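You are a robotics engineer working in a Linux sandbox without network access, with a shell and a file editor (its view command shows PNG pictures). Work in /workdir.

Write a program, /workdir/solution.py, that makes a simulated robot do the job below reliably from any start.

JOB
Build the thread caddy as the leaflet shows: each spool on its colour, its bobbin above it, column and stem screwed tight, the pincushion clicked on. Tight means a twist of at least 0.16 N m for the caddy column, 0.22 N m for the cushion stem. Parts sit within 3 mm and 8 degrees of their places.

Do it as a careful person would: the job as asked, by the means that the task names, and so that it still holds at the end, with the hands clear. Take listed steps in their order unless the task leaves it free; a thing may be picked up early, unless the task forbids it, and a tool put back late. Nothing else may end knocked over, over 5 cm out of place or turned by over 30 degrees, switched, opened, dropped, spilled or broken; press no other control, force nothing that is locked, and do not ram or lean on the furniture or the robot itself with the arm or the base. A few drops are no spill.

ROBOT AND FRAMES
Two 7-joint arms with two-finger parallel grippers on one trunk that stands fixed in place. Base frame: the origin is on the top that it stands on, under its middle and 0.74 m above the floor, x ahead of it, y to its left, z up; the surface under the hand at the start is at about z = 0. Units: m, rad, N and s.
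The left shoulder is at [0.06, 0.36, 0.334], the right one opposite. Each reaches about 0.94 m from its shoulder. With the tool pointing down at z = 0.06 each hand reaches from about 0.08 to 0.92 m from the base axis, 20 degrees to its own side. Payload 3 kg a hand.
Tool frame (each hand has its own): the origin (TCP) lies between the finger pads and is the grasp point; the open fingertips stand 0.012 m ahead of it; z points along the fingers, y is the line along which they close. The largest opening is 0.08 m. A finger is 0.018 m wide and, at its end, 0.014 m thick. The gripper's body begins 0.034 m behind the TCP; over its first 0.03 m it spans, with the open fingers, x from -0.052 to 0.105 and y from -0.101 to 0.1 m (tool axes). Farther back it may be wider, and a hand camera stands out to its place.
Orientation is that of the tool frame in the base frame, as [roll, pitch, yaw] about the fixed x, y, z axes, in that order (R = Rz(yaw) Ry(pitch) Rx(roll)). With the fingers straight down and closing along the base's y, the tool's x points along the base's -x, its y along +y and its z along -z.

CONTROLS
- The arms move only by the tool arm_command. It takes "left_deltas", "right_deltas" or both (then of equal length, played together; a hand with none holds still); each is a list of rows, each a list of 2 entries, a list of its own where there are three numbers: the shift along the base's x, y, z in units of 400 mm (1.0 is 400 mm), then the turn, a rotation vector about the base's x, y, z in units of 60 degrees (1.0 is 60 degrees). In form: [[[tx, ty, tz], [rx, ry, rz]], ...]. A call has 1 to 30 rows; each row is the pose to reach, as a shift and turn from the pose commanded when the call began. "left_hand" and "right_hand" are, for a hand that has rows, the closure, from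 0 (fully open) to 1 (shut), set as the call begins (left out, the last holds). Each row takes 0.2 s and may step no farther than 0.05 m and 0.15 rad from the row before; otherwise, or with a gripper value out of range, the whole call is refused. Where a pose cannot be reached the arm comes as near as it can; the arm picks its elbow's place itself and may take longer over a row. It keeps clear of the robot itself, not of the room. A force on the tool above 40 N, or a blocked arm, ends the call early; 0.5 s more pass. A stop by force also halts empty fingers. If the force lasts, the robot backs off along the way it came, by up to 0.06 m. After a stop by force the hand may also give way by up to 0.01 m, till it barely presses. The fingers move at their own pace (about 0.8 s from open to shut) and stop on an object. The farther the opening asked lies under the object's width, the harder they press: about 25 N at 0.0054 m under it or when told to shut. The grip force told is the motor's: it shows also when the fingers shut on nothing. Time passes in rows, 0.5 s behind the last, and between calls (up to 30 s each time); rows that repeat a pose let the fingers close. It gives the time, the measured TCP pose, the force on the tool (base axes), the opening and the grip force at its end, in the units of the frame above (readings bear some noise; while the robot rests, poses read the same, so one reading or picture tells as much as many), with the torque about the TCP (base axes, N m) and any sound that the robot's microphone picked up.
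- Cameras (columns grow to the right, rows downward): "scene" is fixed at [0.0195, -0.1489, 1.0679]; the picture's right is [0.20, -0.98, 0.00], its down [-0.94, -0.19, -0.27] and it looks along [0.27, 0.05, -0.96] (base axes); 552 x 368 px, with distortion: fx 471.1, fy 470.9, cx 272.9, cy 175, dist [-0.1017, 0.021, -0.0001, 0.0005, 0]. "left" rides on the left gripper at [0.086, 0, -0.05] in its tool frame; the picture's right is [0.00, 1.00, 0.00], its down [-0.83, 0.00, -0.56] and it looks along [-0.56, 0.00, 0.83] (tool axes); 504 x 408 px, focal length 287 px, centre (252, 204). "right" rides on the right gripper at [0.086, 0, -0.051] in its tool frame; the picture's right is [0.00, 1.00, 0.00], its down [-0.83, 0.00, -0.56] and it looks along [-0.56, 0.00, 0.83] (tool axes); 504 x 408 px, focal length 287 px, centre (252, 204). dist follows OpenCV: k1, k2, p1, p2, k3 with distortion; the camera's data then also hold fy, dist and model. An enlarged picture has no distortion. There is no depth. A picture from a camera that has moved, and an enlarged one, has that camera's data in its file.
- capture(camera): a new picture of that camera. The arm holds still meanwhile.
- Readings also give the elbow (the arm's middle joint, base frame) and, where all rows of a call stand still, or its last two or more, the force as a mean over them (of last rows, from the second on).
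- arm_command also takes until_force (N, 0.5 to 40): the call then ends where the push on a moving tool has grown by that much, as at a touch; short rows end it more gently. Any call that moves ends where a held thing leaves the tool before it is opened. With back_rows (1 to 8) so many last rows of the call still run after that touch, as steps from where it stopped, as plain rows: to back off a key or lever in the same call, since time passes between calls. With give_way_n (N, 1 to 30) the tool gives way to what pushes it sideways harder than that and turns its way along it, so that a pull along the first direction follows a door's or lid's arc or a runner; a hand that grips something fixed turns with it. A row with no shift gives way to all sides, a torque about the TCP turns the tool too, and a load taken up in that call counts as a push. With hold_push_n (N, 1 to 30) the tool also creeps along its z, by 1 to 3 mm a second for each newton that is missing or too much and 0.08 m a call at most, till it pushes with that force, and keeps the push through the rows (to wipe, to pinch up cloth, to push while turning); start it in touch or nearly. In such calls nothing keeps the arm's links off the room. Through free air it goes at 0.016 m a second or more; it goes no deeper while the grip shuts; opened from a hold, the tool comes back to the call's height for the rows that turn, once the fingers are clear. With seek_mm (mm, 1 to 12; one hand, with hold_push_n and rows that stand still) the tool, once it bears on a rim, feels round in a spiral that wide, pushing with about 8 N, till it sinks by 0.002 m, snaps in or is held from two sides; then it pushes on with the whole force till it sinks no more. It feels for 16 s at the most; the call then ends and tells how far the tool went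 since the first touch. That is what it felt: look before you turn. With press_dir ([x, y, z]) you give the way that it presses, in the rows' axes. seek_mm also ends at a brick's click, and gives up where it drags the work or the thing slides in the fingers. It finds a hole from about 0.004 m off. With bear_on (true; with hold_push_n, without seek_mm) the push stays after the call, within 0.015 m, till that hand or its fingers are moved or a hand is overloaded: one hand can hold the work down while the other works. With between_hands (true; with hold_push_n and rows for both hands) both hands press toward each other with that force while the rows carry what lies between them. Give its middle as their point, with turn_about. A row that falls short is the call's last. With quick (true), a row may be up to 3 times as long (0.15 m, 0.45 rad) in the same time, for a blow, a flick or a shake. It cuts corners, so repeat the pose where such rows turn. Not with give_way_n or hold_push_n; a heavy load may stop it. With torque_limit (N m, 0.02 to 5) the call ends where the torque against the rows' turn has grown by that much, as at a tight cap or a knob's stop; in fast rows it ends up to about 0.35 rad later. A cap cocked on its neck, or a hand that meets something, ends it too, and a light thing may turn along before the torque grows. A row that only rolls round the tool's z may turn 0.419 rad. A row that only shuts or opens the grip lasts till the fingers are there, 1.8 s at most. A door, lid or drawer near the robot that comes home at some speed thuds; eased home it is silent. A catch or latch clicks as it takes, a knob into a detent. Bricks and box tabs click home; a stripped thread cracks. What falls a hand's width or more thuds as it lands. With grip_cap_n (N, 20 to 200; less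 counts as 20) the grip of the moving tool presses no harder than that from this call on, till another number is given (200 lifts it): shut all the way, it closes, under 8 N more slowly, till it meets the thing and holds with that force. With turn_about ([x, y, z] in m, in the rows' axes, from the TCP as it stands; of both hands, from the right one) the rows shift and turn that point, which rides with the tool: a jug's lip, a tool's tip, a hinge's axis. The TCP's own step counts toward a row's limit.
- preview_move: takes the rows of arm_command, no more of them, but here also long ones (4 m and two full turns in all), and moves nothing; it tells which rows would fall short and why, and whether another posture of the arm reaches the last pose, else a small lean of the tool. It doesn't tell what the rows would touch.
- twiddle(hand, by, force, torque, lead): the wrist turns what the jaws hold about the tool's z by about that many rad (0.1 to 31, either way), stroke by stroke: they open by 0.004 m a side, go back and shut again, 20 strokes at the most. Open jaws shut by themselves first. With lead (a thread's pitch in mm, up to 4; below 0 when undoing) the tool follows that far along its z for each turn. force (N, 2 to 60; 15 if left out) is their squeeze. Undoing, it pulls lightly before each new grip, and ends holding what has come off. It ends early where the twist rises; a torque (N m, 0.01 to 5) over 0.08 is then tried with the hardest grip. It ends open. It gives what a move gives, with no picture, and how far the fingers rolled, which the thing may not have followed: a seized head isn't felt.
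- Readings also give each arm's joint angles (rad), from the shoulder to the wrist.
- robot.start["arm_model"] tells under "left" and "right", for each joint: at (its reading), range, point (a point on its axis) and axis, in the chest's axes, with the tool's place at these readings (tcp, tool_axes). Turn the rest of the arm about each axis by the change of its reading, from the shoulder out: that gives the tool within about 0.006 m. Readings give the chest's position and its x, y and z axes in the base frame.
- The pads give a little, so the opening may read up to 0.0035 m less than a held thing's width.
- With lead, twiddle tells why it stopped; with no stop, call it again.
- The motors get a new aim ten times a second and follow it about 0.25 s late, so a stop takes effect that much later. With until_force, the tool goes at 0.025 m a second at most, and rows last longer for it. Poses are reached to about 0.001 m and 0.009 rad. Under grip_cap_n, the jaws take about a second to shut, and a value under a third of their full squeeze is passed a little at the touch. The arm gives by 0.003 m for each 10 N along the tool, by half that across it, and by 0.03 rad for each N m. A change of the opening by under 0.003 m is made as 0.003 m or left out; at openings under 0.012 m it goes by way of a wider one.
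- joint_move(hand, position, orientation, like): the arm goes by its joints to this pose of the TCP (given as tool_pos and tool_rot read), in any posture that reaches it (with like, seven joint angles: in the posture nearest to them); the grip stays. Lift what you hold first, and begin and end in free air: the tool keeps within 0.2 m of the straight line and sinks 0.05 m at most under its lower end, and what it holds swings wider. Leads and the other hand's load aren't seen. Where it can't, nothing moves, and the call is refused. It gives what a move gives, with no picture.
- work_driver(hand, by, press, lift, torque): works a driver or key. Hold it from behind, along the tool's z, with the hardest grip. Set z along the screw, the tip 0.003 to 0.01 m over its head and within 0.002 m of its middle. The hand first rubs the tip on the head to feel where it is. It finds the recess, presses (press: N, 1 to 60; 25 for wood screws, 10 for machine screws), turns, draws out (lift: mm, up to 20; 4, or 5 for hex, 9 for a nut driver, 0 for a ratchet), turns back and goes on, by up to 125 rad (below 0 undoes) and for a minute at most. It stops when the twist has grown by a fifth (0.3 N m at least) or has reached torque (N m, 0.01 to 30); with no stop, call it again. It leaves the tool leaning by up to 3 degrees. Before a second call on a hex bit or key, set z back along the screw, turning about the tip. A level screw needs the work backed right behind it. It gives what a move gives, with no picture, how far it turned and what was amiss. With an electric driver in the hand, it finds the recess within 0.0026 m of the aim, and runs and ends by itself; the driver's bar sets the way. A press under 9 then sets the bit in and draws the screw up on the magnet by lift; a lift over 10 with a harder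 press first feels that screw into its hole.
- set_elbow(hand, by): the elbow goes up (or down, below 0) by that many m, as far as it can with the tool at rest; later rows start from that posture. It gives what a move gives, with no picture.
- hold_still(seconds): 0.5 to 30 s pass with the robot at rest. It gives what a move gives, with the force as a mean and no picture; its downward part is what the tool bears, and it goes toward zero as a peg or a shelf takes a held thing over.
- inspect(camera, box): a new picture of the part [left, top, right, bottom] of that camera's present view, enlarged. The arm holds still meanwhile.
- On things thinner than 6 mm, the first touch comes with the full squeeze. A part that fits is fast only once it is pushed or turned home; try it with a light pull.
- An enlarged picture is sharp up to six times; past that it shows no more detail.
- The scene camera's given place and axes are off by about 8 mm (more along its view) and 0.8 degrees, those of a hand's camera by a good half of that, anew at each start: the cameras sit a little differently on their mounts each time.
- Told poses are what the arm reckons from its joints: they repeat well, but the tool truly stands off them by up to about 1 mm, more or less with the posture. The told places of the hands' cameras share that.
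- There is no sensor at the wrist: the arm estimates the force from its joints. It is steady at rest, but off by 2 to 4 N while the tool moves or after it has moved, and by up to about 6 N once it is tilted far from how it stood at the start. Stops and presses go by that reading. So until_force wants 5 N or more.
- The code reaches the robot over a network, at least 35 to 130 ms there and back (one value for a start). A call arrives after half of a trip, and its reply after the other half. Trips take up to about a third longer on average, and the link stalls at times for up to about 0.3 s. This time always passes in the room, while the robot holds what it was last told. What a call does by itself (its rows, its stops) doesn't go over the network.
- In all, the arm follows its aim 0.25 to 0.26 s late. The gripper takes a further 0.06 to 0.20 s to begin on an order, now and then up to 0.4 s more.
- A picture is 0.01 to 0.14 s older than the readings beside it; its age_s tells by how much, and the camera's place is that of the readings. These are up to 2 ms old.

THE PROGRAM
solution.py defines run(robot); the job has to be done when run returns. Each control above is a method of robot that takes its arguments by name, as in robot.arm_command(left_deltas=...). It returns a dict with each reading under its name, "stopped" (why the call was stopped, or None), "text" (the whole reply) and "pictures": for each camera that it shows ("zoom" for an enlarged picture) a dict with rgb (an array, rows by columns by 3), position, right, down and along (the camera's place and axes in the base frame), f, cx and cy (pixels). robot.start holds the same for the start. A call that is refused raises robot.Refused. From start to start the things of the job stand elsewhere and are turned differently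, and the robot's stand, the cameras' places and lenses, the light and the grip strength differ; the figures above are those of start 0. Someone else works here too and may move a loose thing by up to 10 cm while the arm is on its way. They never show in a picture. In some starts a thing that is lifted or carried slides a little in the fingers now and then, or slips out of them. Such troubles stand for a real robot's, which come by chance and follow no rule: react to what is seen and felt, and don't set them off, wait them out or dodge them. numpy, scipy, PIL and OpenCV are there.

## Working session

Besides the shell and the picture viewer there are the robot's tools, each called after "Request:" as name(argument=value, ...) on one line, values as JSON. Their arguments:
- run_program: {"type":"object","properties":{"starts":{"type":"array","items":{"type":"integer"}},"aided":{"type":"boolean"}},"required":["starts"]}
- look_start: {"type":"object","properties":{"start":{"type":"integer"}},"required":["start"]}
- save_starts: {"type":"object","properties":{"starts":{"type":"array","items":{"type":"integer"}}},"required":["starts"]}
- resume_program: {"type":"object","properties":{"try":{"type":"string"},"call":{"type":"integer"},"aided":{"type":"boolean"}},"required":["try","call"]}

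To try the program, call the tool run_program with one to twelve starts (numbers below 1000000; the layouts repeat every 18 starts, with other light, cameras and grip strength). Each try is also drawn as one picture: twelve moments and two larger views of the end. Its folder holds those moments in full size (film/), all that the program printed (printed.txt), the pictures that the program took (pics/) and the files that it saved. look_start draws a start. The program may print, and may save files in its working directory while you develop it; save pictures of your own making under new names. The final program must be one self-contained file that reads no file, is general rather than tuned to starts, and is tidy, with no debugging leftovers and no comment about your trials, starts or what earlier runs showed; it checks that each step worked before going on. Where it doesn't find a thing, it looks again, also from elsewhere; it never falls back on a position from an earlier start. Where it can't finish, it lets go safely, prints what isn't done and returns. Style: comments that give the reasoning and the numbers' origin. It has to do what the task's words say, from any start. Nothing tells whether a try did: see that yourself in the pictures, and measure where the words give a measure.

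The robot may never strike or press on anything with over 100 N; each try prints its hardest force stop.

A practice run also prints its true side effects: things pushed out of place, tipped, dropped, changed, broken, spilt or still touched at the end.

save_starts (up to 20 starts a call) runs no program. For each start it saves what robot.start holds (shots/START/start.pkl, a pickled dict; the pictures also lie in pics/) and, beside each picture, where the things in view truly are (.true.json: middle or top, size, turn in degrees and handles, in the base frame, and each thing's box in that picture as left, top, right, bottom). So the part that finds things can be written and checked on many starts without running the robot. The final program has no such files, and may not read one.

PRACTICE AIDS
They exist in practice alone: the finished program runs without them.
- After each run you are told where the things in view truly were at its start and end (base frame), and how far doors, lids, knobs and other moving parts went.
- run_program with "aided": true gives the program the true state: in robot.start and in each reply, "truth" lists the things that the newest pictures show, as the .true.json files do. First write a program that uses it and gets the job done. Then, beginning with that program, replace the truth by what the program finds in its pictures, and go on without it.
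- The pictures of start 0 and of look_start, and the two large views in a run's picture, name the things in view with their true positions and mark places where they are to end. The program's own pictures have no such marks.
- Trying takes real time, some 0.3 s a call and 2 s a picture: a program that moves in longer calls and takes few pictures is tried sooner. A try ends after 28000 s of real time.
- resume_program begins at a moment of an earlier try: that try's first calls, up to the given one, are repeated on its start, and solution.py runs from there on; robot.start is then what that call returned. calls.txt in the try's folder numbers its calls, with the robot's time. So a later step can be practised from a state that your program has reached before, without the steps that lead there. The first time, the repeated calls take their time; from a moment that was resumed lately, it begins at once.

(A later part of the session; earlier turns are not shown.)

```bash
cd /workdir; cat src/80_job.py
```

```text
# ---------------------------------------------------------------- handling

# Where a part misses its pin, it is tried this far to each side: bore and chamfer forgive 1.7 mm.
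PECKS = [0 * Z, 0 * Z, *(1.5 * MM * toward(a) for a in np.radians([0, 180, 90, 270]))]


def withdraw(way):
    arm = way.arm
    arm.move(Pose(at_height(arm.aim.p, max(arm.aim.p[2], arm.chain.pose(way.above).p[2])), arm.aim.R))


def grip(part, way):
    arm = way.arm
    arm.other.park()
    part.pose = planned = way.tool * way.hold
    arm.set_gap(opening(part))
    with arm.attempt(way.tool):
        arm.travel(way.above)
        locate(arm, part, 0.010)
        if part.apart(part.pose, planned) > 6 * MM:
            raise Setback(f"the {part.name} has been moved")
        tool = part.pose * way.hold.inverse()
        arm.check_way(arm.line(tool))
        # A second look from just above it is sharper, and shows whether it is still there.
        near = (part.pose(part.skin)[:, 2].max() + 0.025 - tool.p[2]) * Z
        arm.descend(tool.shifted(near))
        locate(arm, part, 0.003)
        tool = part.pose * way.hold.inverse()
        arm.settle(tool.shifted(near - 0.008 * Z))
        arm.descend(tool)
        arm.set_gap(0)
        arm.load, arm.hold, arm.heard, part.pose = part, arm.tool.inverse() * part.pose, "", None
        arm.check_grip()


def let_go(arm, part, place):
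    arm.set_gap(opening(part))
    arm.load, part.pose = None, place


def destination(arm, spot, wanted):
    """Where the load goes (None for its place) and by which approach. If it can't
    get where it was meant to go as it is held now, it is set down for a new grip."""
    first, arms = [spot] if spot or arm.load is wanted else [], [arm, arm.other]
    for spot in first + free_spots(arms, arm.load)[:25] + beds(arms, arm.load):
        if way := way_to_put(arm, arm.load, arm.hold, spot, 2 * WORST):
            return spot, way
    raise Setback(f"there is no way to put the {arm.load.name} anywhere")


def deliver(arm, spot, wanted):
    """Carries the load over its destination and puts it there, planning anew whenever it has slid."""
    part = arm.load
    arm.other.park()
    measure_hold(arm)
    for _ in range(6):
        spot, way = destination(arm, spot, wanted)
        with arm.attempt(way.tool):
            arm.travel(way.above)
        measure_hold(arm)
        if as_planned(way) and (set_down(way, spot) if spot else put_on(way)):
            return withdraw(way)
    raise Setback(f"the {part.name} keeps sliding in the fingers")


def as_planned(way):
    return way.arm.load.apart(way.arm.hold, way.hold) < 3 * MM


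def set_down(way, spot):
    arm = way.arm
    spot = Pose(spot.p, (way.tool * way.hold).R)
    tool = tool_for(arm, spot).shifted(way.drop * Z)
    with arm.attempt(way.tool):
        arm.check_way(arm.line(tool))
    arm.descend(tool.shifted(0.012 * Z))
    if arm.feel(tool.shifted(-0.5 * MM * Z), 3 * MM) > 4 * MM:
        raise Setback(f"the spot for the {arm.load.name} is not free")
    let_go(arm, arm.load, spot)
    return True


def put_on(way):
    """Brings the load onto the tip of its pin and then home. Tells False if it slid before that."""
    arm, part = way.arm, way.arm.load
    # On the tip it stops with 4.6 mm or more left to go. Past it, a part goes all
    # the way, but one with a thread or a catch only until 3 mm are left.
    missed = 3.9 * MM if part.kind in FASTENED else 2.2 * MM
    for peck in PECKS:
        over = tool_for(arm, part.home).shifted((part.pin + LOOK_RISE) * Z)
        pose = lookout(arm, over, part.home(circle(5 * MM, part.pin, 8)), arm.scene.near(part.home.p, part.anchor))
        with arm.attempt(way.tool):
            arm.check_way(arm.line(pose))
        arm.move(pose)
        measure_hold(arm)
        if not as_planned(way):
            return False
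        measure_anchor(arm, part)
        tool = tool_for(arm, part.home).shifted(peck)
        if norm((tool.p - arm.aim.p)[:2]) > 5 * MM:
            arm.move(Pose(at_height(tool.p, arm.aim.p[2]), tool.R))
        with arm.attempt(way.tool):
            arm.check_way(arm.line(tool.shifted(way.drop * Z)))
        arm.settle(tool.shifted((part.pin + 3 * MM) * Z))
        if arm.feel(tool.shifted((part.pin - 6 * MM) * Z), 1.5 * MM) < missed:
            if part.kind in SCREWS and not in_line(arm.hold):
                let_go(arm, part, Pose((arm.tool * arm.hold).p))  # it stands on its stud, to be gripped anew
            else:
                seat(arm, tool.shifted(way.drop * Z))
            return True
        arm.move(tool.shifted((part.pin + LOOK_RISE) * Z))
    arm.shunned.append(way.tool)
    raise Setback(f"the {part.name} does not find its pin")


def seat(arm, tool):
    """Takes a load that is on its pin the rest of the way, toward this tool pose, and lets it go.
    Unless it was felt or heard to go all the way home, a look has to show that."""
    part = arm.load
    try:
        if part.kind in FASTENED:
            part.fitted = screw(arm) if part.kind in SCREWS else click(arm)
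        else:
            arm.feel(tool)  # should it bind on the way, it slides the rest once it is let go
    finally:
        let_go(arm, part, part.home)  # in any case, or the hand might lift the whole caddy by it
    arm.move(arm.aim.shifted(max(0.04, part.pin) * Z))
    if not part.fitted:
        check_seat(arm, part)


def screw(arm):
    """Screws the load tight, and tells whether that took all the turns of its thread.
    Both threads are M8, with a pitch of 1.25 mm, and are tight after 25 rad."""
    def twiddle(by, torque, force):
        reply = arm.call("twiddle", hand=arm.hand, by=by, force=force, torque=torque, lead=1.25)
        arm.aim = arm.tool
        rolled.append(reply.get("fingers rolled", 0))
        return "rose to the torque" in (reply["stopped"] or "")

    part, rolled = arm.load, []
    arm.press(6)
    # The twist builds up over the last 50 degrees. One more stroke takes up the rest of them; else
    # the stem would later turn the column on, and the tier with it. The slim column needs the
    # hardest grip for that, and may slip even so. On the stem that grip would turn the whole caddy.
    tight, firm = SCREWS[part.kind], 60 if part.kind == "column" else 20
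    if not any(twiddle(30, tight, 20) and (twiddle(1, 0.32, firm) or twiddle(6, tight, firm)) for _ in range(4)):
        raise Setback(f"the {part.name} does not get tight")
    return 24 < sum(rolled) < 28


def click(arm):
    """Presses ever harder until the catch is heard, then eases off so that the arm won't spring down."""
    def clicked(force):
        arm.press(force)
        return "snap" in arm.heard or "click" in arm.heard

    done = any(clicked(force) for force in (12, 18, 24, 30, 30))
    arm.press(4)
    if not done:
        raise Setback("the cushion does not click on")
    return True


# ---------------------------------------------------------------- the job

# Places of the TCP, heading and pitch from which the cameras see the whole table
# from two sides, well above the leaflet.
STATIONS = {"left": (((0.40, 0.45, 0.36), 0, -0.45), ((0.40, 0.12, 0.36), 0, -0.45),
                     ((0.42, 0.00, 0.37), np.pi, -0.15), ((0.42, 0.40, 0.37), np.pi, -0.15)),
            "right": (((0.40, -0.30, 0.36), 0, -0.45), ((0.40, 0.00, 0.36), 0, -0.45),
                      ((0.42, 0.20, 0.37), np.pi, -0.15), ((0.42, -0.25, 0.37), np.pi, -0.15))}


class Job:
    def __init__(self, robot):
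        readings = dict(robot.start)
        self.scene = Scene()
        self.arms = left, right = [Arm(robot, hand, readings, self.scene) for hand in HANDS]
        left.other, right.other = right, left
        self.troubled = False  # whether things may no longer be as they were last seen

    @property
    def holder(self):
        return next((arm for arm in self.arms if arm.load), None)

    @property
    def missing(self):
        return [p for p in self.scene.parts if p.pose is None and all(arm.load is not p for arm in self.arms)]

    def visit(self, arm, posture):
        """Takes the arm to the posture, if there is one, and tells whether it got there. The other arm makes way."""
        if posture is None:
            return False
        arm.other.park()
        try:
            with arm.attempt(arm.chain.pose(posture)):
                arm.travel(posture)
        except Detour:
            return False
        return True

    def overview(self, arm):
        views = []
        for place, heading, pitch in STATIONS[arm.hand]:
            postures = arm.chain.postures(Pose(place, hand_axes(heading, pitch)))
            if self.visit(arm, postures[arm.chain.strain(postures).argmin()]):
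                views.append(arm.look())
        return views or [arm.look()]

    def survey(self):
        """The first look at the table, which also calibrates the hands' cameras on the base."""
        scene, base = self.scene, self.scene.base
        for arm in self.arms:
            arm.rise()
        views = {arm: self.overview(arm) for arm in self.arms}
        everything = sum(views.values(), [])
        scene.find_caddy(everything)
        for arm in self.arms:
            arm.mount, base.pose = calibrate(views[arm], base)
        scene.find_surroundings(everything)
        # Near views from four sides tell a shift of the camera from a turn of it.
        for arm in reversed(self.arms):
            for heading in np.radians([180, 90, 0, -90]):
                if self.visit(arm, viewpoint(arm, base.pose([0.04 * Z]), 0.24, heading + np.radians([0, -30, 30]))):
                    views[arm].append(arm.look(base.pose(base.skin)))
            arm.mount, base.pose = calibrate(views[arm], base)
        scene.find_parts(everything)
        self.search(everything)

    def close_up(self, points, others):
        """Brings a camera close to the points, in clear view of them, and gives its arm; or None."""
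        arms = sorted(self.arms, key=lambda arm: (arm.load is not None, norm(arm.tool.p - points[0])))
        for distance, arm in itertools.product((0.2, 0.24, 0.3, 0.38), arms):
            if self.visit(arm, viewpoint(arm, points, distance, HEADINGS[::3], others)):
                return arm
        return None

    def follow_hunches(self, views, kind, tried):
        """From afar a fallen part shows too few edges to be sure of, so each likely place is looked at closely."""
        scene, wanted = self.scene, [p for p in self.missing if p.kind == kind]
        for hunch in scene.hunches(views, wanted) if wanted else ():
            part, middle, others = wanted[0], hunch(wanted[0].middle), scene.near(hunch.p)
            if any(part.apart(hunch, pose) < 6 * MM for pose in tried) or any(o.covers(middle) for o in others):
                continue
            tried.append(hunch)
            if arm := self.close_up(middle + circle(0.008, 0, 4), others):
                view = arm.look(surroundings(part, hunch))
                if pose := recognise(view, part, hunch, others + arm.carried):
                    scene.assign([view], wanted, [pose])
            if not (wanted := [p for p in wanted if p.pose is None]):
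                break

    def search(self, views):
        """Finds the missing parts by these views, or else from more places, near the base first."""
        targets = [np.array([[x, y, 0]]) for x in (0.1, 0.3, 0.5) for y in np.arange(-0.6, 0.61, 0.2)]
        targets.sort(key=lambda target: norm(target[0] - self.scene.base.pose.p))
        tried = {kind: [] for kind in LARGE_FIRST}
        for batch in (targets[:7], targets[7:14], targets[14:], []):
            for kind in LARGE_FIRST:
                self.follow_hunches(views, kind, tried[kind])
            if not self.missing:
                return
            views = [arm.look() for arm, side in zip(self.arms, (1, -1)) for target in batch
                     if side * (target[0, 1] - 0.01) > 0 and self.visit(arm, viewpoint(arm, target, 0.3, HEADINGS[::4]))]

    def recover(self, wanted):
        """After a setback nothing is taken for granted: not the grip, nor any loose thing's place."""
        self.arms[0].call("hold_still", seconds=1.0)
        for arm in self.arms:
            with suppress(Setback):
                arm.check_grip()
        if wanted in self.missing:
            wanted.pose = wanted.home  # it may have slid down its pin, so the hands keep clear until that is known
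        for arm in self.arms:
            arm.rise()
        views = sum((self.overview(arm) for arm in self.arms), [])
        self.scene.check(views)
        # From afar, a bare dot can pass for a part on its pin.
        if wanted.on_pin and (arm := self.close_up(top_of(wanted), self.scene.near(wanted.home.p, wanted))):
            measure_anchor(arm, wanted)
            wanted.pose = look_at_pin(arm, wanted)
        self.search(views)

    def advance(self, part):
        """One transfer toward fitting the part."""
        if self.holder:
            return deliver(self.holder, None, part)
        if part.pose is None:
            raise Setback(f"the {part.name} is not to be found")
        if part.on_pin:
            return self.complete(part)
        transfer = plan(self.arms, part)
        if transfer is None:
            raise Setback(f"no grip reaches the {part.name}")
        grip(transfer.part, transfer.take)
        withdraw(transfer.take)
        deliver(transfer.take.arm, transfer.spot, part)

    def complete(self, part):
        """Finishes a part that was left on its pin. It isn't lifted, for it may have taken hold."""
        if part.kind not in FASTENED and part.apart(part.pose, part.home) < 2.5 * MM:
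            part.pose, part.fitted = Pose(part.home.p, part.pose.R), True
            return
        ways = ways_to_take(self.arms, part, TILTS[:1] if part.kind in SCREWS else TILTS)
        if not ways:
            raise Setback(f"no grip reaches the {part.name}")
        arm = ways[0].arm
        grip(part, ways[0])
        seat(arm, arm.aim.shifted((part.home.p - (arm.tool * arm.hold).p)[2] * Z))
        withdraw(ways[0])

    def fit(self, part):
        """Tells whether the part got to its place. A hard one takes up to five transfers; the
        rest are spare, unless it keeps ending in the same way."""
        reasons = []
        for _ in range(14):
            try:
                if not self.scene.table:
                    self.survey()
                elif self.troubled:
                    self.recover(part)
                self.troubled = False
                self.advance(part)
            except Setback as setback:
                print(f"{part.name}: {setback}")
                self.troubled |= not isinstance(setback, Detour)
                reasons.append(str(setback))
            if part.fitted or (len(reasons) >= 4 and len(set(reasons[-4:])) == 1):
                break
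        return part.fitted

    def finish(self):
        """Sets down whatever is still held, and takes the hands out of the way."""
        for arm in self.arms:
            try:
                if arm.load:
                    deliver(arm, None, None)
                arm.park()
            except Setback as setback:
                print(f"{arm.hand} arm: {setback}")


def run(robot):
    job = Job(robot)
    for part in job.scene.parts:
        if not job.fit(part):
            break
    job.finish()
    undone = [part.name for part in job.scene.parts if not part.fitted]
    print("Not done: " + ", ".join(undone) if undone else "The caddy is built.")
```

```bash
cd /workdir; cat src/60_arm.py
```

```text
# ---------------------------------------------------------------- moving an arm

CAMERA, CAMERA_AXIS = np.array([0.086, 0, -0.05]), np.array([-0.56, 0, 0.83])  # in tool axes
# High up on its own side, where it is in no picture and in nobody's way. The shoulder
# itself faces the table's middle, so that its wide housing stands across the way there.
PARKED = np.array([0.65, -0.2, -1.55, 1.0, -0.2, 2.1, -0.8])
HAND_KEEPS, LINK_KEEPS = 0.017, 0.008  # the robot stops about this far short of itself
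ELBOW_PLAY = 0.02  # elbow and forearm are squarer than balls, and in rows the arm picks its elbow's place itself
TOUCH = 7  # N; the force reading is off by up to 4 N while the arm moves


class Space:
    """What an arm has to keep clear of: the things on the table, and the robot with its other arm."""

    def __init__(self, arm, other_posture=PARKED, but=None):
        self.chain, self.things = arm.chain, arm.scene.balls(but)
        pedestals = [PEDESTAL + np.r_[a.chain.shoulder[:2], 0, 0] for a in (arm, arm.other)]
        hand = [*arm.other.chain.pose(other_posture)((0.02, 0, -0.07)), 0.115]
        self.robot = np.vstack([*pedestals, arm.other.chain.balls(other_posture), hand])

    def room(self, q, boxes, floor=-1.0):
        """A posture's least clearances from the things, and from the robot beyond what it keeps anyway."""
        tool, links = self.chain.pose(q), self.chain.balls(q)
        padded = np.vstack([links[7:-3] + (0, 0, 0, ELBOW_PLAY), links[-3:]])
        things = min(clearance(tool, boxes, self.things, floor), gap_between(padded, self.things),
                     (padded[:, 2] - padded[:, 3]).min())
        robot = min(clearance(tool, boxes, np.vstack([self.robot, links[:7]])) - HAND_KEEPS,
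                    gap_between(links[7:], self.robot) - LINK_KEEPS)
        return np.array([things, robot])


class Arm:
    def __init__(self, robot, hand, readings, scene):
        self.robot, self.hand, self.readings, self.scene = robot, hand, readings, scene
        self.chain = Chain(robot.start, hand)
        self.other = None
        self.mount = np.zeros(6)
        self.first_tool = self.tool
        self.load = self.hold = None  # the held part, and its pose in tool axes
        self.aim = self.tool  # the pose last commanded, from which rows count
        self.shunned = []  # tool poses that it set out for without success
        self.heard = ""  # the sounds since it last gripped something

    def call(self, control, **arguments):
        try:
            reply = getattr(self.robot, control)(**arguments)
        except self.robot.Refused as refusal:
            raise Setback(f"{control} was refused: {refusal}") from None
        self.readings.update(reply)
        self.heard += reply["text"].partition("heard:")[2]
        return reply

    def read(self, name):
        return np.array(self.readings[f"{self.hand}_{name}"], float)

    @property
    def tool(self):
        return Pose(self.read("tool_pos"), Rotation.from_euler("xyz", self.read("tool_rot")).as_matrix())

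    @property
    def q(self):
        return self.read("joint angles")

    @property
    def gap(self):
        return float(self.read("finger_gap"))

    @property
    def carried(self):
        """The load where it is now, as a list of one or none."""
        return [self.load.at(self.tool * self.hold)] if self.load else []

    def boxes(self):
        """The hand and its load."""
        boxes = hand_boxes(self.gap)
        return boxes if self.load is None else np.vstack([boxes, load_box(self.load, self.hold)])

    def misgiving(self, tool):
        """A cost of up to 2 for each time that it failed at a tool pose like this one."""
        return sum(max(0, 2 - 4 * norm(rotvec(tool.R @ t.R.T))) for t in self.shunned if norm(tool.p - t.p) < 0.03)

    @contextmanager
    def attempt(self, tool):
        """If the way to this tool pose ends in a setback, the pose is shunned from then on."""
        self.shunned.append(tool)
        yield
        self.shunned.pop()

    def check_grip(self):
        if self.load and self.gap < 0.4 * GRIPS[self.load.kind][1]:
            part, self.load = self.load, None
            raise Setback(f"the {part.name} is not in the fingers")

    # ---- short, straight moves

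    def deltas(self, poses):
        return {f"{self.hand}_deltas": [[((pose.p - self.aim.p) / 0.4).tolist(),
                                         (rotvec(pose.R @ self.aim.R.T) / (np.pi / 3)).tolist()] for pose in poses]}

    def rows(self, poses, **options):
        """Goes through the poses in one call. Tells whether it reached the last."""
        stopped = self.call("arm_command", **self.deltas(poses), **options)["stopped"]
        reached = not stopped and norm(poses[-1].p - self.tool.p) < 4 * MM
        self.aim = poses[-1] if reached else self.tool
        return reached

    def line(self, pose, step=0.025):
        way = self.aim.way_to(pose)
        n = int(np.clip(np.ceil(max(norm(way[:3]) / step, norm(way[3:]) / 0.08)), 1, 30))
        return [self.aim.nudged(k / n * way) for k in range(1, n + 1)]

    def check_way(self, poses):
        """An arm that can't follow its rows strays from them, which it must not do among the parts."""
        if "fall short" in self.call("preview_move", **self.deltas(poses))["text"]:
            raise Detour(f"the {self.hand} arm would fall short")

    def go(self, poses):
        if not self.rows(poses):
            raise Setback(f"the {self.hand} arm was stopped: {self.readings['stopped'] or 'it fell short'}")

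    def move(self, pose):
        self.go(self.line(pose))

    def settle(self, pose):
        """A move ends within a millimetre; the joints' friction decides where. Another try may do better."""
        for _ in range(4):
            self.move(pose)
            if norm((pose.p - self.tool.p)[:2]) < 0.5 * MM:
                break
            self.aim = Pose(0.5 * (self.aim.p + self.tool.p), self.aim.R)

    def feel(self, pose, step=0.005):
        """Goes down toward the pose until it touches something, and gives the height that is
        left. A stop counts as a touch only if a second try gets no farther."""
        for _ in range(4):
            start, before = self.aim, self.tool.p[2]
            if self.rows(self.line(pose, step), until_force=TOUCH):
                break
            # After a stop the commanded pose lies on the line, as far along as the tool got.
            way = start.way_to(pose)
            self.aim = start.nudged(way * np.clip((self.tool.p[2] - start.p[2]) / min(way[2], -1e-6), 0, 1))
            self.check_grip()
            if before - self.tool.p[2] < 1.5 * MM:
                break
        return self.tool.p[2] - pose.p[2]

    def descend(self, pose):
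        """Comes down among the parts by feel, for someone may just have moved one under the hand."""
        if self.feel(pose) > 2.5 * MM:
            raise Setback(f"the {self.hand} hand met something on its way down")

    def press(self, force):
        """Pushes straight down for 2 s; the push stays on."""
        self.call("arm_command", **self.deltas([self.aim] * 10), hold_push_n=force, press_dir=[0, 0, -1])
        self.aim = Pose(at_height(self.aim.p, self.tool.p[2]), self.aim.R)

    def rise(self):
        """Straight up, until the hand and its load are clear of everything or the arm is at its end."""
        boxes, things = self.boxes(), self.scene.balls()
        poses = [self.aim.shifted(rise * Z) for rise in np.arange(0, 0.25, 0.01)]
        free = next((p for p in poses if clearance(p, boxes, things, self.scene.safe_level) > 0.014), poses[-1])
        if free is not poses[0]:
            self.rows(self.line(free, 0.025))

    def set_gap(self, gap):
        self.rows([self.aim], **{f"{self.hand}_hand": float(np.clip(1 - gap / 0.08, 0, 1))})

    # ---- long moves

    def free_route(self, goal):
        """A way through joint space: the direct one, else a higher one, else a roundabout one."""
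        space, boxes, start = Space(self, self.other.q), self.boxes(), self.q

        def room(q):
            return space.room(q, boxes, self.scene.safe_level)

        def free(*route):
            return all(np.all(room(q) > margin) for q in divide(route, 0.04))

        # The ends may be tight, but the way between them is no tighter, and it never touches.
        margin = np.clip(np.minimum(room(start), room(goal)) - 2 * MM, (1 * MM, -1), (0.018, 0.01))
        if free(start, goal):
            return [start, goal]
        for rise in (0.04, 0.08, 0.14, 0.22):
            ends = [self.chain.follow(q, self.chain.pose(q).shifted(rise * Z)) for q in (start, goal)]
            route = [start, *(q for q in ends if q is not None), goal]
            if free(*route):
                return route
        route = roundabout(start, goal, free, self.chain.low + 0.1, self.chain.high - 0.1)
        if route is None:
            raise Detour(f"no free way for the {self.hand} arm")
        return route

    def travel(self, goal):
        """Goes to a posture by a way that is clear of everything known, in hops so short that the
        robot's own path stays close to it. If the arm takes up another posture, the rest is planned anew."""
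        self.rise()
        for _ in range(5):
            for q in divide(self.free_route(goal), 0.8):
                self.hop(q)
                if np.abs(self.q - q).max() > 0.3:
                    break
            if norm(q - goal) < 1e-6:
                return
        raise Detour(f"the {self.hand} arm does not keep to its way")

    def hop(self, q):
        pose = self.chain.pose(q)
        try:
            reply = self.call("joint_move", hand=self.hand, position=pose.p.tolist(), like=q.tolist(),
                              orientation=Rotation.from_matrix(pose.R).as_euler("xyz").tolist())
        except Setback:
            # joint_move keeps a hand's width from the robot's own parts; rows may come nearer.
            poses = [self.chain.pose(between) for between in divide([self.q, q], 0.025)]
            for i in range(0, len(poses), 30):
                self.check_way(poses[i:i + 30])
                self.go(poses[i:i + 30])
            return
        self.aim = self.tool if reply["stopped"] else pose
        if reply["stopped"]:
            raise Setback(f"the {self.hand} arm was stopped: {reply['stopped']}")

    def park(self):
        if np.abs(self.q - PARKED).max() > 0.2:
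            self.travel(PARKED)

    # ---- the hand's camera

    def view_from(self, tool):
        """The camera at this tool pose, for telling what it would show; the picture in it is the first one."""
        view = View(self.robot.start["pictures"][self.hand], self.hand, tool, self.gap, np.zeros(6))
        view.told = tool * self.first_tool.inverse() * view.told
        view.set_mount(self.mount)
        return view

    def look(self, points=None):
        """The whole picture, or one enlarged round these points."""
        if points is None:
            picture = self.call("capture", camera=self.hand)["pictures"][self.hand]
        else:
            view = self.view_from(self.tool)
            low, high = (np.clip(end(view.project(points), 0), 0, view.size) for end in (np.min, np.max))
            # Pixels finer than 0.16 mm would only show how the parts differ from their models.
            least = max(1 / 6, 0.16 * MM / view.pixel_size(points).min())
            half = view.size / 2 * min(1, max(least, *(high - low + 12) / view.size))
            centre = np.clip((low + high) / 2, half, view.size - half)
            box = np.round(np.r_[centre - half, centre + half]).astype(int).tolist()
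            picture = self.call("inspect", camera=self.hand, box=box)["pictures"]["zoom"]
        return View(picture, self.hand, self.tool, self.gap, self.mount)


def divide(route, step):
    """Postures along a route, at most `step` rad apart; the light last joint may turn thrice as far."""
    for a, b in zip(route, route[1:]):
        n = int(np.ceil(np.abs((b - a) / [1, 1, 1, 1, 1.5, 1.5, 3]).max() / step - 1e-6))
        yield from (a + (b - a) * k / n for k in range(1, n + 1))


def roundabout(start, goal, free, low, high):
    """Grows random trees of free ways from both ends until they meet, then cuts the corners."""
    dice, trees = np.random.default_rng(0), ([[start]], [[goal]])
    for k in range(2000):
        tree, facing = trees[k % 2], trees[1 - k % 2]
        way = tree[dice.integers(len(tree))]
        way = [*way, np.clip(way[-1] + 0.25 * dice.normal(size=7), low, high)]
        if free(*way[-2:]):
            tree.append(way)
            rest = min(facing, key=lambda other: norm(other[-1] - way[-1]))
            if free(way[-1], rest[-1]):
                route = way + rest[::-1] if tree is trees[0] else rest + way[::-1]
                kept = [0]
                while kept[-1] < len(route) - 1:
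                    ahead = range(len(route) - 1, kept[-1] + 1, -1)
                    kept.append(next((i for i in ahead if free(route[kept[-1]], route[i])), kept[-1] + 1))
                return [route[i] for i in kept]
    return None


def load_box(part, hold):
    points = hold(part.skin)
    return np.array([[points.min(0), points.max(0)]])
```

```bash
cd /workdir; cat src/70_plan.py src/75_look.py
```

```text
# ---------------------------------------------------------------- choosing grips

HEADINGS = np.radians(np.arange(0, 360, 10))
# Tilts of the fingers against the vertical. At the last ones the camera or the hand's back just clears the table.
TILTS = (0, -0.25, 0.25, -0.5, 0.5, -0.7, 0.7, -0.92, 0.92, -1.06, 1.06, 0.56, 0.6, -0.86, -0.96)
STEEPEST = 1.15  # tilted any farther, the hand's body would lie on the table
# Costs: 1 stands for 8 mm of room beside the hand. A transfer under EASY is taken
# as it is, or under RIGHTING if the hand has to tilt by a right angle to stand the part up.
# An approach over WORST is not worth its risk.
EASY, RIGHTING, WORST = 4.0, 5.5, 6.0
ROOMY = 0.07  # free space round a spot in which a leaning hand can work
LOOK_RISE = 0.025  # from this far over its pin a held spool no longer hides the pin's tip
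# N m that the wrist has to feel: a quarter more than the task asks, for its estimate is rough.
SCREWS = {"column": 0.20, "stem": 0.28}
FASTENED = (*SCREWS, "cushion")
# The TCP's height on a part, and its width there. The pads reach from 12 mm ahead of
# the TCP to 7 mm behind it. The tier is taken by a peg: the palm does not fit between them.
GRIPS = {"spool": (0.045, 0.029), "bobbin": (0.015, 0.0205), "column": (0.091, 0.031),
         "stem": (0.078, 0.048), "cushion": (0.017, 0.049), "tier": (0.071, 0.005)}


def opening(part):
    """Open jaws stand this far apart for it: 5 mm of play a side."""
    return GRIPS[part.kind][1] + 0.010


@dataclass
class Approach:
    """A way straight down to a tool pose, from a posture above it."""
    arm: Arm
    tool: Pose
    hold: Pose  # the part in tool axes
    above: np.ndarray
    cost: float
    drop: float = 0.0  # how far over its seat the part is let go


@dataclass
class Transfer:
    """One arm takes a part and puts it on a spot of the table, or else where it belongs."""
    part: Part
    take: Approach
    put: Approach
    spot: Pose = None

    @property
    def cost(self):
        return self.take.cost + self.put.cost


@contextmanager
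def supposing(poses):
    """For planning: as if these parts stood at these poses, or (None) were gone."""
    real = {part: part.pose for part in poses}
    for part, pose in poses.items():
        part.pose = pose
    try:
        yield
    finally:
        for part, pose in real.items():
            part.pose = pose


def tops(balls):
    """Only the highest of the balls that stand over each square millimetre."""
    balls = balls[np.argsort(-balls[:, 2])]
    return balls[np.unique(np.round(balls[:, :2] / MM) @ [1, 1e4], return_index=True)[1]]


def room_above(tool, boxes, balls):
    """The least clearance on the way straight down to a tool pose whose y is level. A ball
    that lies beyond a box in a level or downward direction does so all the way up."""
    down = np.arctan2(-tool.R[2, 0], -tool.R[2, 2])
    angles = np.clip(np.pi / 4 * (np.round(down / (np.pi / 4)) + np.arange(-3, 4)), down - np.pi / 2, down + np.pi / 2)
    directions = np.c_[np.sin(angles), np.cos(angles)]
    ends = dot(np.where(directions > 0, boxes[:, 1:, ::2], boxes[:, :1, ::2]), directions)
    centres = tool.local(balls[:, :3]).T
    beyond = ((directions @ centres[::2])[None] - ends[..., None]).max(1)
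    beside = np.maximum(boxes[:, 0, 1:2] - centres[1], centres[1] - boxes[:, 1, 1:2])
    distance = np.sqrt((np.maximum(beyond, 0) ** 2 + np.maximum(beside, 0) ** 2).min(0)) - balls[:, 3]
    return distance.min(initial=AMPLE)


def best_approach(arm, part, options, watched, watch_from, limit):
    """The cheapest of the options (tool pose, hold) to come down to with open jaws, or
    None. Costs are for little room, a tilted hand, a strained arm, likeness to a try that
    failed, and watched points that the camera can't see when it is watch_from higher."""
    scene, chain, boxes = arm.scene, arm.chain, hand_boxes(opening(part))
    if lowest(options[0][0], HAND_BOXES) < scene.floor(watched.mean(0)) + 3 * MM:
        return None
    space, others = Space(arm, but=part), scene.near(watched[0], part)
    near = space.things[norm((space.things[:, :3] - watched[0])[:, :2]) < 0.25]
    near = tops(near[near[:, 2] + near[:, 3] > lowest(options[0][0], boxes) - 2 * MM])
    rated = []
    for tool, hold in options:
        pitch = np.pi - tool.lean
        cost = 1.25 * pitch ** 2 + 0.25 * (pitch > 0.1) + arm.misgiving(tool)
        if cost < limit and (room := room_above(tool, boxes, near)) > 2 * MM:
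            rated.append((cost + 0.008 / room, tool, hold))
    best = None
    for cost, tool, hold in sorted(rated, key=lambda r: r[0]):
        postures = chain.postures(tool) if cost < limit else np.zeros((0, 7))
        postures = postures[np.argsort(chain.strain(postures))[:32:8]]
        postures = postures[cost + chain.strain(postures) < limit]
        if not len(postures) or clearance(tool, HAND_BOXES, space.robot) < HAND_KEEPS:
            continue
        eye = tool(CAMERA) + watch_from * Z
        cost += 2 * np.any([o.hides(watched, eye, o.pose, MM) for o in others] or [False], 0).mean()
        loaded = np.vstack([boxes, load_box(part, hold)])
        starts = (tool.shifted(rise * Z) for rise in np.arange(watch_from, 0.3, 0.01) if cost < limit)
        start = next((s for s in starts if clearance(s, loaded, near, scene.safe_level) > 0.018), None)
        for q in postures if start else ():
            room = space.room(q, HAND_BOXES)
            if np.all(room > (2 * MM, 0)) and (above := chain.follow(q, start)) is not None:
                things, robot = np.minimum(room, space.room(above, loaded))
                total = cost + max(chain.strain(q), chain.strain(above)) + 40 * (AMPLE - HAND_KEEPS - robot)
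                if things > 2 * MM and robot > 0 and total < limit:
                    best, limit = Approach(arm, tool, hold, above, total), total
                    break
    return best


def grips(part, tilt):
    """Sets of options (tool pose, hold) that close square to the part's axis, each with
    a cost. Within a set the part sits alike in the fingers."""
    def options(pose, attitudes, height, tips, back=0.0):
        """The TCP is at this height on the part, short of its axis by `back`; the fingertips keep off the floor."""
        tools = [Pose(pose(height * Z) - back * np.sign(pitch) * toward(heading), hand_axes(heading, pitch))
                 for heading, pitch in attitudes if abs(pitch) < STEEPEST]
        tools = [t.shifted(max(0, floor + tips - lowest(t, finger_boxes(0))) * Z) for t in tools]
        return [(tool, tool.inverse() * pose) for tool in tools]

    def sets(pose):
        headings, height = (bearing(pose.axis), bearing(-pose.axis)), GRIPS[part.kind][0]
        attitudes = [(heading, tilt) for heading in HEADINGS] if pose.lean < 0.1 else list(
            zip(headings, (tilt - pose.lean, tilt + pose.lean)))
        if pose.lies:
            # By its head it can be stood up; by its middle or foot it can at least be laid elsewhere.
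            places = [min(height, part.length), part.length / 2] + [4 * MM] * (part.kind in SCREWS)
            for heading, place, (cost, tips) in itertools.product(headings, places, ((0, 3), (0.8, 7.5), (2, 11.5))):
                if tips * MM < part.radius:
                    yield cost, options(pose, [(heading, tilt)], place, tips * MM)
        elif part.kind == "tier":
            for at, attitude in itertools.product(UPPER.values(), attitudes[::3]):
                yield 0, [(t, t.inverse() * pose) for t, _ in options(pose * Pose(at * [1, 1, 0]), [attitude], height, 0)]
        elif part.kind == "bobbin":
            # The pads' edge crosses its axis 3 mm over its underside, or at most 8 mm: the hand stays
            # higher to clear a rim or spools, or a tilted one stops short to keep off a pedestal.
            corner = 0.012 * abs(np.sin(tilt)) - 0.009 * np.cos(tilt)
            for cost, tips, short in ((0, 3, 0), (0.5, 3, 3), (0.8, 5.5, 0), (1.5, 3, 5), (1.8, 5.5, 2.5), (2, 7.5, 0)):
                if abs(tilt) > 0.4 or not short:
                    back = corner + short * MM / np.tan(max(abs(tilt), 0.4))
                    yield cost, options(pose, attitudes, 0, tips * MM, max(back, 0))
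        else:
            yield 0, options(pose, attitudes, height, 3 * MM)

    skin, poses = part.pose(part.skin), [part.pose]
    floor = skin[:, 2].min()
    if part.colour:  # spools and bobbins are alike at both ends
        poses.append(part.pose * Pose(part.length * Z, spin(X, np.pi)))
    return [(cost, found) for pose in poses for cost, found in sets(pose)
            if found and clearance(found[0][0], HAND_BOXES, as_balls(skin)) > MM]


def ways_to_take(arms, part, tilts=TILTS):
    """The best approach of each arm for each way of holding the part, the cheapest first."""
    ways, watched = [], part.pose(circle(part.radius, part.face, 8))
    for arm, tilt in itertools.product(arms, tilts):
        for cost, options in grips(part, tilt):
            if way := best_approach(arm, part, options, watched, 0.05, WORST - cost):
                ways.append(replace(way, cost=way.cost + cost))
    return sorted(ways, key=lambda way: way.cost)


def way_to_put(arm, part, hold, spot=None, limit=WORST):
    """The best approach that brings the part, held like this, home or else to a spot."""
    home, pin = (part.home, part.pin) if spot is None else (spot, 0.02)
    turns = [0] if part.keyed and spot is None else HEADINGS
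    if home.lies:  # the turn about the part's axis that brings the hand on top
        turns = [bearing(-home.R[2]) - bearing(hold.R[2])]
    # Where the palm would meet the stem's cap, a spool is let go short of its seat and slides
    # the rest. So is a bobbin, if the fingertips reach past it or the hand would meet the table.
    best, drops = None, (0, 0.009, 0.018) if part.kind == "spool" and spot is None else (0,)
    if part.kind == "bobbin" and not home.lies:
        least = np.clip(2 * MM - lowest(hold.inverse(), finger_boxes(0)), 0, 0.011)
        drops = (least, 0.02) if spot else (least,)
    for drop in drops:
        options = [(home * Pose(drop * Z, spin(Z, a)) * hold.inverse(), hold) for a in turns]
        tool, bottom = options[0][0], home(part.skin)[:, 2].min()
        if np.pi - tool.lean < STEEPEST and lowest(tool, finger_boxes(0)) > bottom + MM:
            watched = home(circle(4 * MM, pin, 6))
            if way := best_approach(arm, part, options, watched, pin + LOOK_RISE - drop, limit - 100 * drop):
                best = replace(way, cost=way.cost + 100 * drop, drop=drop)
                limit = best.cost
    return best


def in_line(hold):
    """Whether the wrist's roll would turn the held part about its own axis."""
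    return hold.axis[2] < -np.cos(0.03) and norm(hold.p[:2]) < 1.8 * MM


def best_transfer(part, takes, spot=None, limit=2 * WORST):
    best = None
    for take in takes:
        if put := take.cost < limit and way_to_put(take.arm, part, take.hold, spot, min(WORST, limit - take.cost)):
            best = Transfer(part, take, put, spot)
            limit = best.cost
    return best


def free_spots(arms, part, spare=0.025):
    """Places to set a part down, in a tray or on the open table ahead of the base
    and to its right, with this much room all round; those that both arms reach well first."""
    scene = arms[0].scene
    grid = np.array([(x, y, 0) for x in np.arange(-2, 3) * 0.045 for y in np.arange(-2, 3) * 0.045])
    areas = [tray.pose for tray in scene.trays] + [scene.base.pose * Pose((0.2, y, 0)) for y in (0, -0.225)]
    points = np.vstack([area(grid) for area in areas])
    balls = np.vstack([scene.balls(part), Space(arms[0]).robot])
    balls = balls[balls[:, 2] - balls[:, 3] < 0.25]

    def awkward(point):
        room = (norm((balls[:, :3] - point)[:, :2]) - balls[:, 3]).min() - part.radius
        reach = max(abs(norm((point - arm.chain.shoulder)[:2]) - 0.52) for arm in arms)
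        return reach + 0.003 / room if room > spare else np.inf

    return [Pose(at_height(p, scene.floor(p))) for p in sorted(points, key=awkward) if awkward(p) < np.inf]


def beds(arms, part):
    """Poses in which a part can be laid down in the open, with room for a leaning hand to stand it up."""
    rests = fallen(part)
    rests += [rest * Pose(part.length * Z, spin(X, np.pi)) for rest in rests if part.colour]
    return [resting(part, rest.shifted(spot.p), spot.p[2])
            for spot in free_spots(arms, part, ROOMY)[:3] for rest in rests[::4]]


def plan(arms, part):
    """The next transfer toward fitting the part: to its place if that is easy, else
    by way of a better spot, else a neighbour that is in the way goes aside first."""
    best = best_transfer(part, ways_to_take(arms, part, TILTS[:3]), limit=2.0)
    if best:
        return best
    takes = ways_to_take(arms, part)
    best = best_transfer(part, takes)
    if best and best.cost < (RIGHTING if part.pose.lies else EASY):
        return best
    first = righting(arms, part, takes) if part.pose.lies else relay(arms, part, takes, best.cost - 1 if best else np.inf)
    return first or clearing(arms, part, takes[0].cost - 1.5 if takes else WORST) or best


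def relay(arms, part, takes, limit):
    """A transfer to a spot from which the part gets home, if both together cost less than the limit."""
    for spot in free_spots(arms, part)[:6]:
        if first := best_transfer(part, takes, spot, limit - 1):
            with supposing({part: spot}):
                if best_transfer(part, ways_to_take(arms, part, TILTS[:5]), limit=min(WORST, limit - first.cost)):
                    return first
    return None


def righting(arms, part, takes):
    """A transfer that stands a fallen part up, or else lays it where that can be done."""
    def stand_up(ways, limit):
        return next(filter(None, (best_transfer(part, ways, spot, limit) for spot in spots)), None)

    spots = (free_spots(arms, part, ROOMY) or free_spots(arms, part))[:3]
    if transfer := stand_up(takes, RIGHTING):
        return transfer
    for bed in beds(arms, part):
        if transfer := best_transfer(part, takes, bed):
            with supposing({part: bed}):
                if stand_up(ways_to_take(arms, part, TILTS[4:8]), RIGHTING - 0.5):
                    return transfer
    return stand_up(takes, 2 * WORST)


def clearing(arms, part, limit):
    """A transfer that takes a loose neighbour out of the way of an approach cheaper than the limit."""
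    loose = [p for p in arms[0].scene.near(part.pose.p, part) if not p.fitted]
    with supposing(dict.fromkeys(loose)):
        takes = ways_to_take(arms, part)
    if not takes or takes[0].cost >= limit:
        return None
    room = {p: room_above(takes[0].tool, hand_boxes(opening(part)), as_balls(p.pose(p.skin))) for p in loose}
    for neighbour in sorted((p for p in loose if room[p] < 0.008), key=room.get):
        ways = ways_to_take(arms, neighbour)
        for spot in [s for s in free_spots(arms, neighbour) if norm(s.p - part.pose.p) > 0.16][:4]:
            if transfer := best_transfer(neighbour, ways, spot):
                return transfer
    return None


def viewpoint(arm, points, distance, headings, others=()):
    """An easy posture in which the camera is aimed at the points from this far, past the others; or None."""
    space, options = Space(arm), []
    for heading, pitch in itertools.product(headings, (0, -0.25, 0.25, -0.5)):
        axes = hand_axes(heading, pitch)
        tool = Pose(points.mean(0) - axes @ (CAMERA + distance * CAMERA_AXIS), axes)
        postures = arm.chain.postures(tool)
        if len(postures) and not any(o.hides(points, tool(CAMERA), o.pose, MM).any() for o in others):
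            q = postures[arm.chain.strain(postures).argmin()]
            if tool.p[0] > arm.chain.shoulder[0] and space.room(q, arm.boxes(), arm.scene.safe_level).min() > 0.02:
                options.append((arm.chain.strain(q) + abs(pitch) + arm.misgiving(tool), q))
    cost, q = min(options, key=lambda o: o[0], default=(np.inf, None))
    return q if cost < 2 else None


# ---------------------------------------------------------------- close looks

FINE = 0.4 * MM  # half the width of an edge in an enlarged picture
# Agreement from close by: a part that is there has 0.6 to 0.95, a chance likeness
# up to 0.3, and a fit that has locked on some of the wrong edges up to 0.67.
SEEN, SURE = 0.45, 0.69


def measure_level(view, part, expected, reach, spread, others):
    """Where a part is that can only have slid and turned on its support."""
    turning = part.keyed or expected.lies
    angles = np.arange(-0.26, 0.27, 0.02) if turning else [0]
    guesses = [expected.nudged(np.r_[0, 0, 0, 0, 0, angle]) for angle in angles]
    return measure(view, part, expected, guesses, lattice(reach, FINE * X, FINE * Y),
                   [reach, reach, spread, 0, 0, 0.2 * turning], others)


def recognise(view, part, hunch, others):
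    """The pose of a lost part near the hunch, or None. It may be propped on a tray's rim or a neighbour."""
    level = measure_level(view, part, hunch, 8 * MM, 2 * MM, others)
    middle, floor = level(part.middle), hunch(part.skin)[:, 2].min()
    tilted = [Pose(middle, spin(toward(a), tilt) @ level.R) * Pose(-part.middle)
              for a in HEADINGS[::3] for tilt in (0.07, 0.14, 0.21, 0.3, 0.4)]
    propped = measure(view, part, level, [resting(part, pose, floor) for pose in tilted],
                      lattice(5 * MM, FINE * X, FINE * Y), [5 * MM] * 3 + [0.2] * 3, others)
    score, pose = max((agreement(view, part, level, others), level),
                      (agreement(view, part, propped, others) - 0.08, propped), key=lambda option: option[0])
    return pose if score > FOUND else None


def surroundings(part, pose):
    """Points that frame the part with 12 mm to spare."""
    return pose(part.skin + 0.012 * unit(part.skin - part.middle))


def locate(arm, part, reach):
    """Measures a loose part from where the hand stands. If it isn't seen, it counts as lost."""
    view, expected = arm.look(surroundings(part, part.pose)), part.pose
    others = arm.scene.near(expected.p, part)
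    part.pose = measure_level(view, part, expected, reach, 0.5 * MM, others)
    if agreement(view, part, part.pose, others) < SEEN:
        part.pose = None
        raise Setback(f"the {part.name} is not where it was")


def measure_hold(arm):
    """How the load sits in the fingers. It can only have slid or swung in the pads' plane;
    a wide search follows if a narrow one leaves doubt."""
    arm.check_grip()
    part, tool, expected = arm.load, arm.tool, arm.tool * arm.hold
    view = arm.look(np.vstack([expected(part.skin), tool(circle(0.02, 0.01))]))
    spread = [3 * MM, 3 * MM if part.keyed else MM, 3 * MM, 0.005, 0.1, 0.1 if part.keyed else 0.005]
    closing, sight = tool.R[:, 1], unit(expected(part.middle) - view.eye)
    sideways = (fit([view], part, expected, spread, axes=tool.R).p - expected.p) @ closing * closing
    for reach, swing in ((0.005, 0.2), (0.014, 0.8)):
        guesses = [tool * Pose(0 * Z, spin(Y, angle)) * arm.hold for angle in np.arange(-swing, swing, 0.02)]
        shifts = sideways + lattice(reach, FINE * np.cross(sight, closing), 1.5 * MM * sight)
        pose = measure(view, part, expected, guesses, shifts, spread, axes=tool.R)
        if (score := agreement(view, part, pose)) > SURE:
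            break
    if score < SEEN:
        raise Setback(f"the {part.name} is not seen in the fingers")
    arm.hold = tool.inverse() * pose


def tool_for(arm, place):
    """The tool pose that brings the load to the place; only a keyed part takes its turn about its own axis too."""
    now = arm.tool * arm.hold
    axes = place.R if arm.load.keyed else shortest_turn(now.axis, place.axis) @ now.R
    return Pose(place.p, axes) * arm.hold.inverse()


def lookout(arm, start, points, others):
    """The free tool pose nearest to start from which neither the others nor the load hide the points."""
    space = Space(arm)
    shifts = [r * toward(a) + h * Z for r in np.arange(0, 0.11, 0.02) for a in HEADINGS[::3] for h in (0, 0.025, 0.05)]
    for pose in (start.shifted(shift) for shift in sorted(shifts, key=norm)):
        load = [arm.load.at(pose * arm.hold)] if arm.load else []
        if arm.view_from(pose).shows(points, others + load).all():
            q = arm.chain.follow(arm.q, pose)
            if q is not None and np.all(space.room(q, arm.boxes()) > (6 * MM, 0)):
                return pose
    return start


def measure_anchor(arm, part):
    """Measures the piece of the caddy that the part goes on, round the part's pin. The
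    whole assembly can't be mistaken, but its parts have play; so the piece alone has the last word."""
    scene, anchor = arm.scene, part.anchor
    view = arm.look(part.home(np.vstack([circle(0.035, h) for h in (part.pin - 0.04, part.pin + 0.005)])))
    disc = scene.top_disc
    whole = scene.assembly(disc)
    others = [p for p in scene.near(anchor.pose.p) if not (p.fitted and p.rests_on(disc))] + arm.carried
    for reach in (0.004, 0.012):
        # Its true height is known, but the arm's reckoning of it may be off by some 0.7 mm.
        pose = measure_level(view, whole, disc.pose.shifted(-scene.base.pose.p[2] * Z), reach, 0.7 * MM, others)
        if (score := agreement(view, whole, pose, others)) > SURE:
            break
    if score < SEEN:
        raise Setback(f"the {disc.name} is not where it was")
    scene.move_caddy(disc, pose)
    others = scene.near(anchor.pose.p, anchor) + arm.carried
    spread = [0.5 * MM, 0.5 * MM, 0.3 * MM, 0, 0, 0.01 * anchor.keyed]
    scene.move_caddy(anchor, fit([view], anchor, anchor.pose, spread, others, window=0.6 * MM))


def top_of(part):
    return part.home(circle(min(part.radius, 0.01), part.length, 8))


def look_at_pin(arm, part):
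    """How the part sits on its pin, or None if it isn't there."""
    home, others = part.home, arm.scene.near(part.home.p, part)
    view = arm.look(surroundings(part, home))
    shifts = lattice(1.3 * MM, FINE * X, FINE * Y)[:, None] + lattice(6 * MM, FINE * Z)
    pose = measure(view, part, home, [home], shifts.reshape(-1, 3),
                   [0.6 * MM, 0.6 * MM, 5 * MM, 0, 0, 0.1 * part.keyed], others)
    return pose if agreement(view, part, pose, others) > SEEN else None


def check_seat(arm, part):
    """Looks whether the part has come to sit on its place; if so, it counts as fitted."""
    arm.move(lookout(arm, arm.aim, top_of(part), arm.scene.near(part.home.p, part)))
    if part.kind in FASTENED:  # the work on it may have pushed the caddy along
        measure_anchor(arm, part)
    part.pose = look_at_pin(arm, part)
    if part.pose is None or norm(part.pose.p - part.home.p) > 2.5 * MM:
        raise Setback(f"the {part.name} does not sit on its place")
    part.pose, part.fitted = Pose(part.home.p, part.pose.R), True
```

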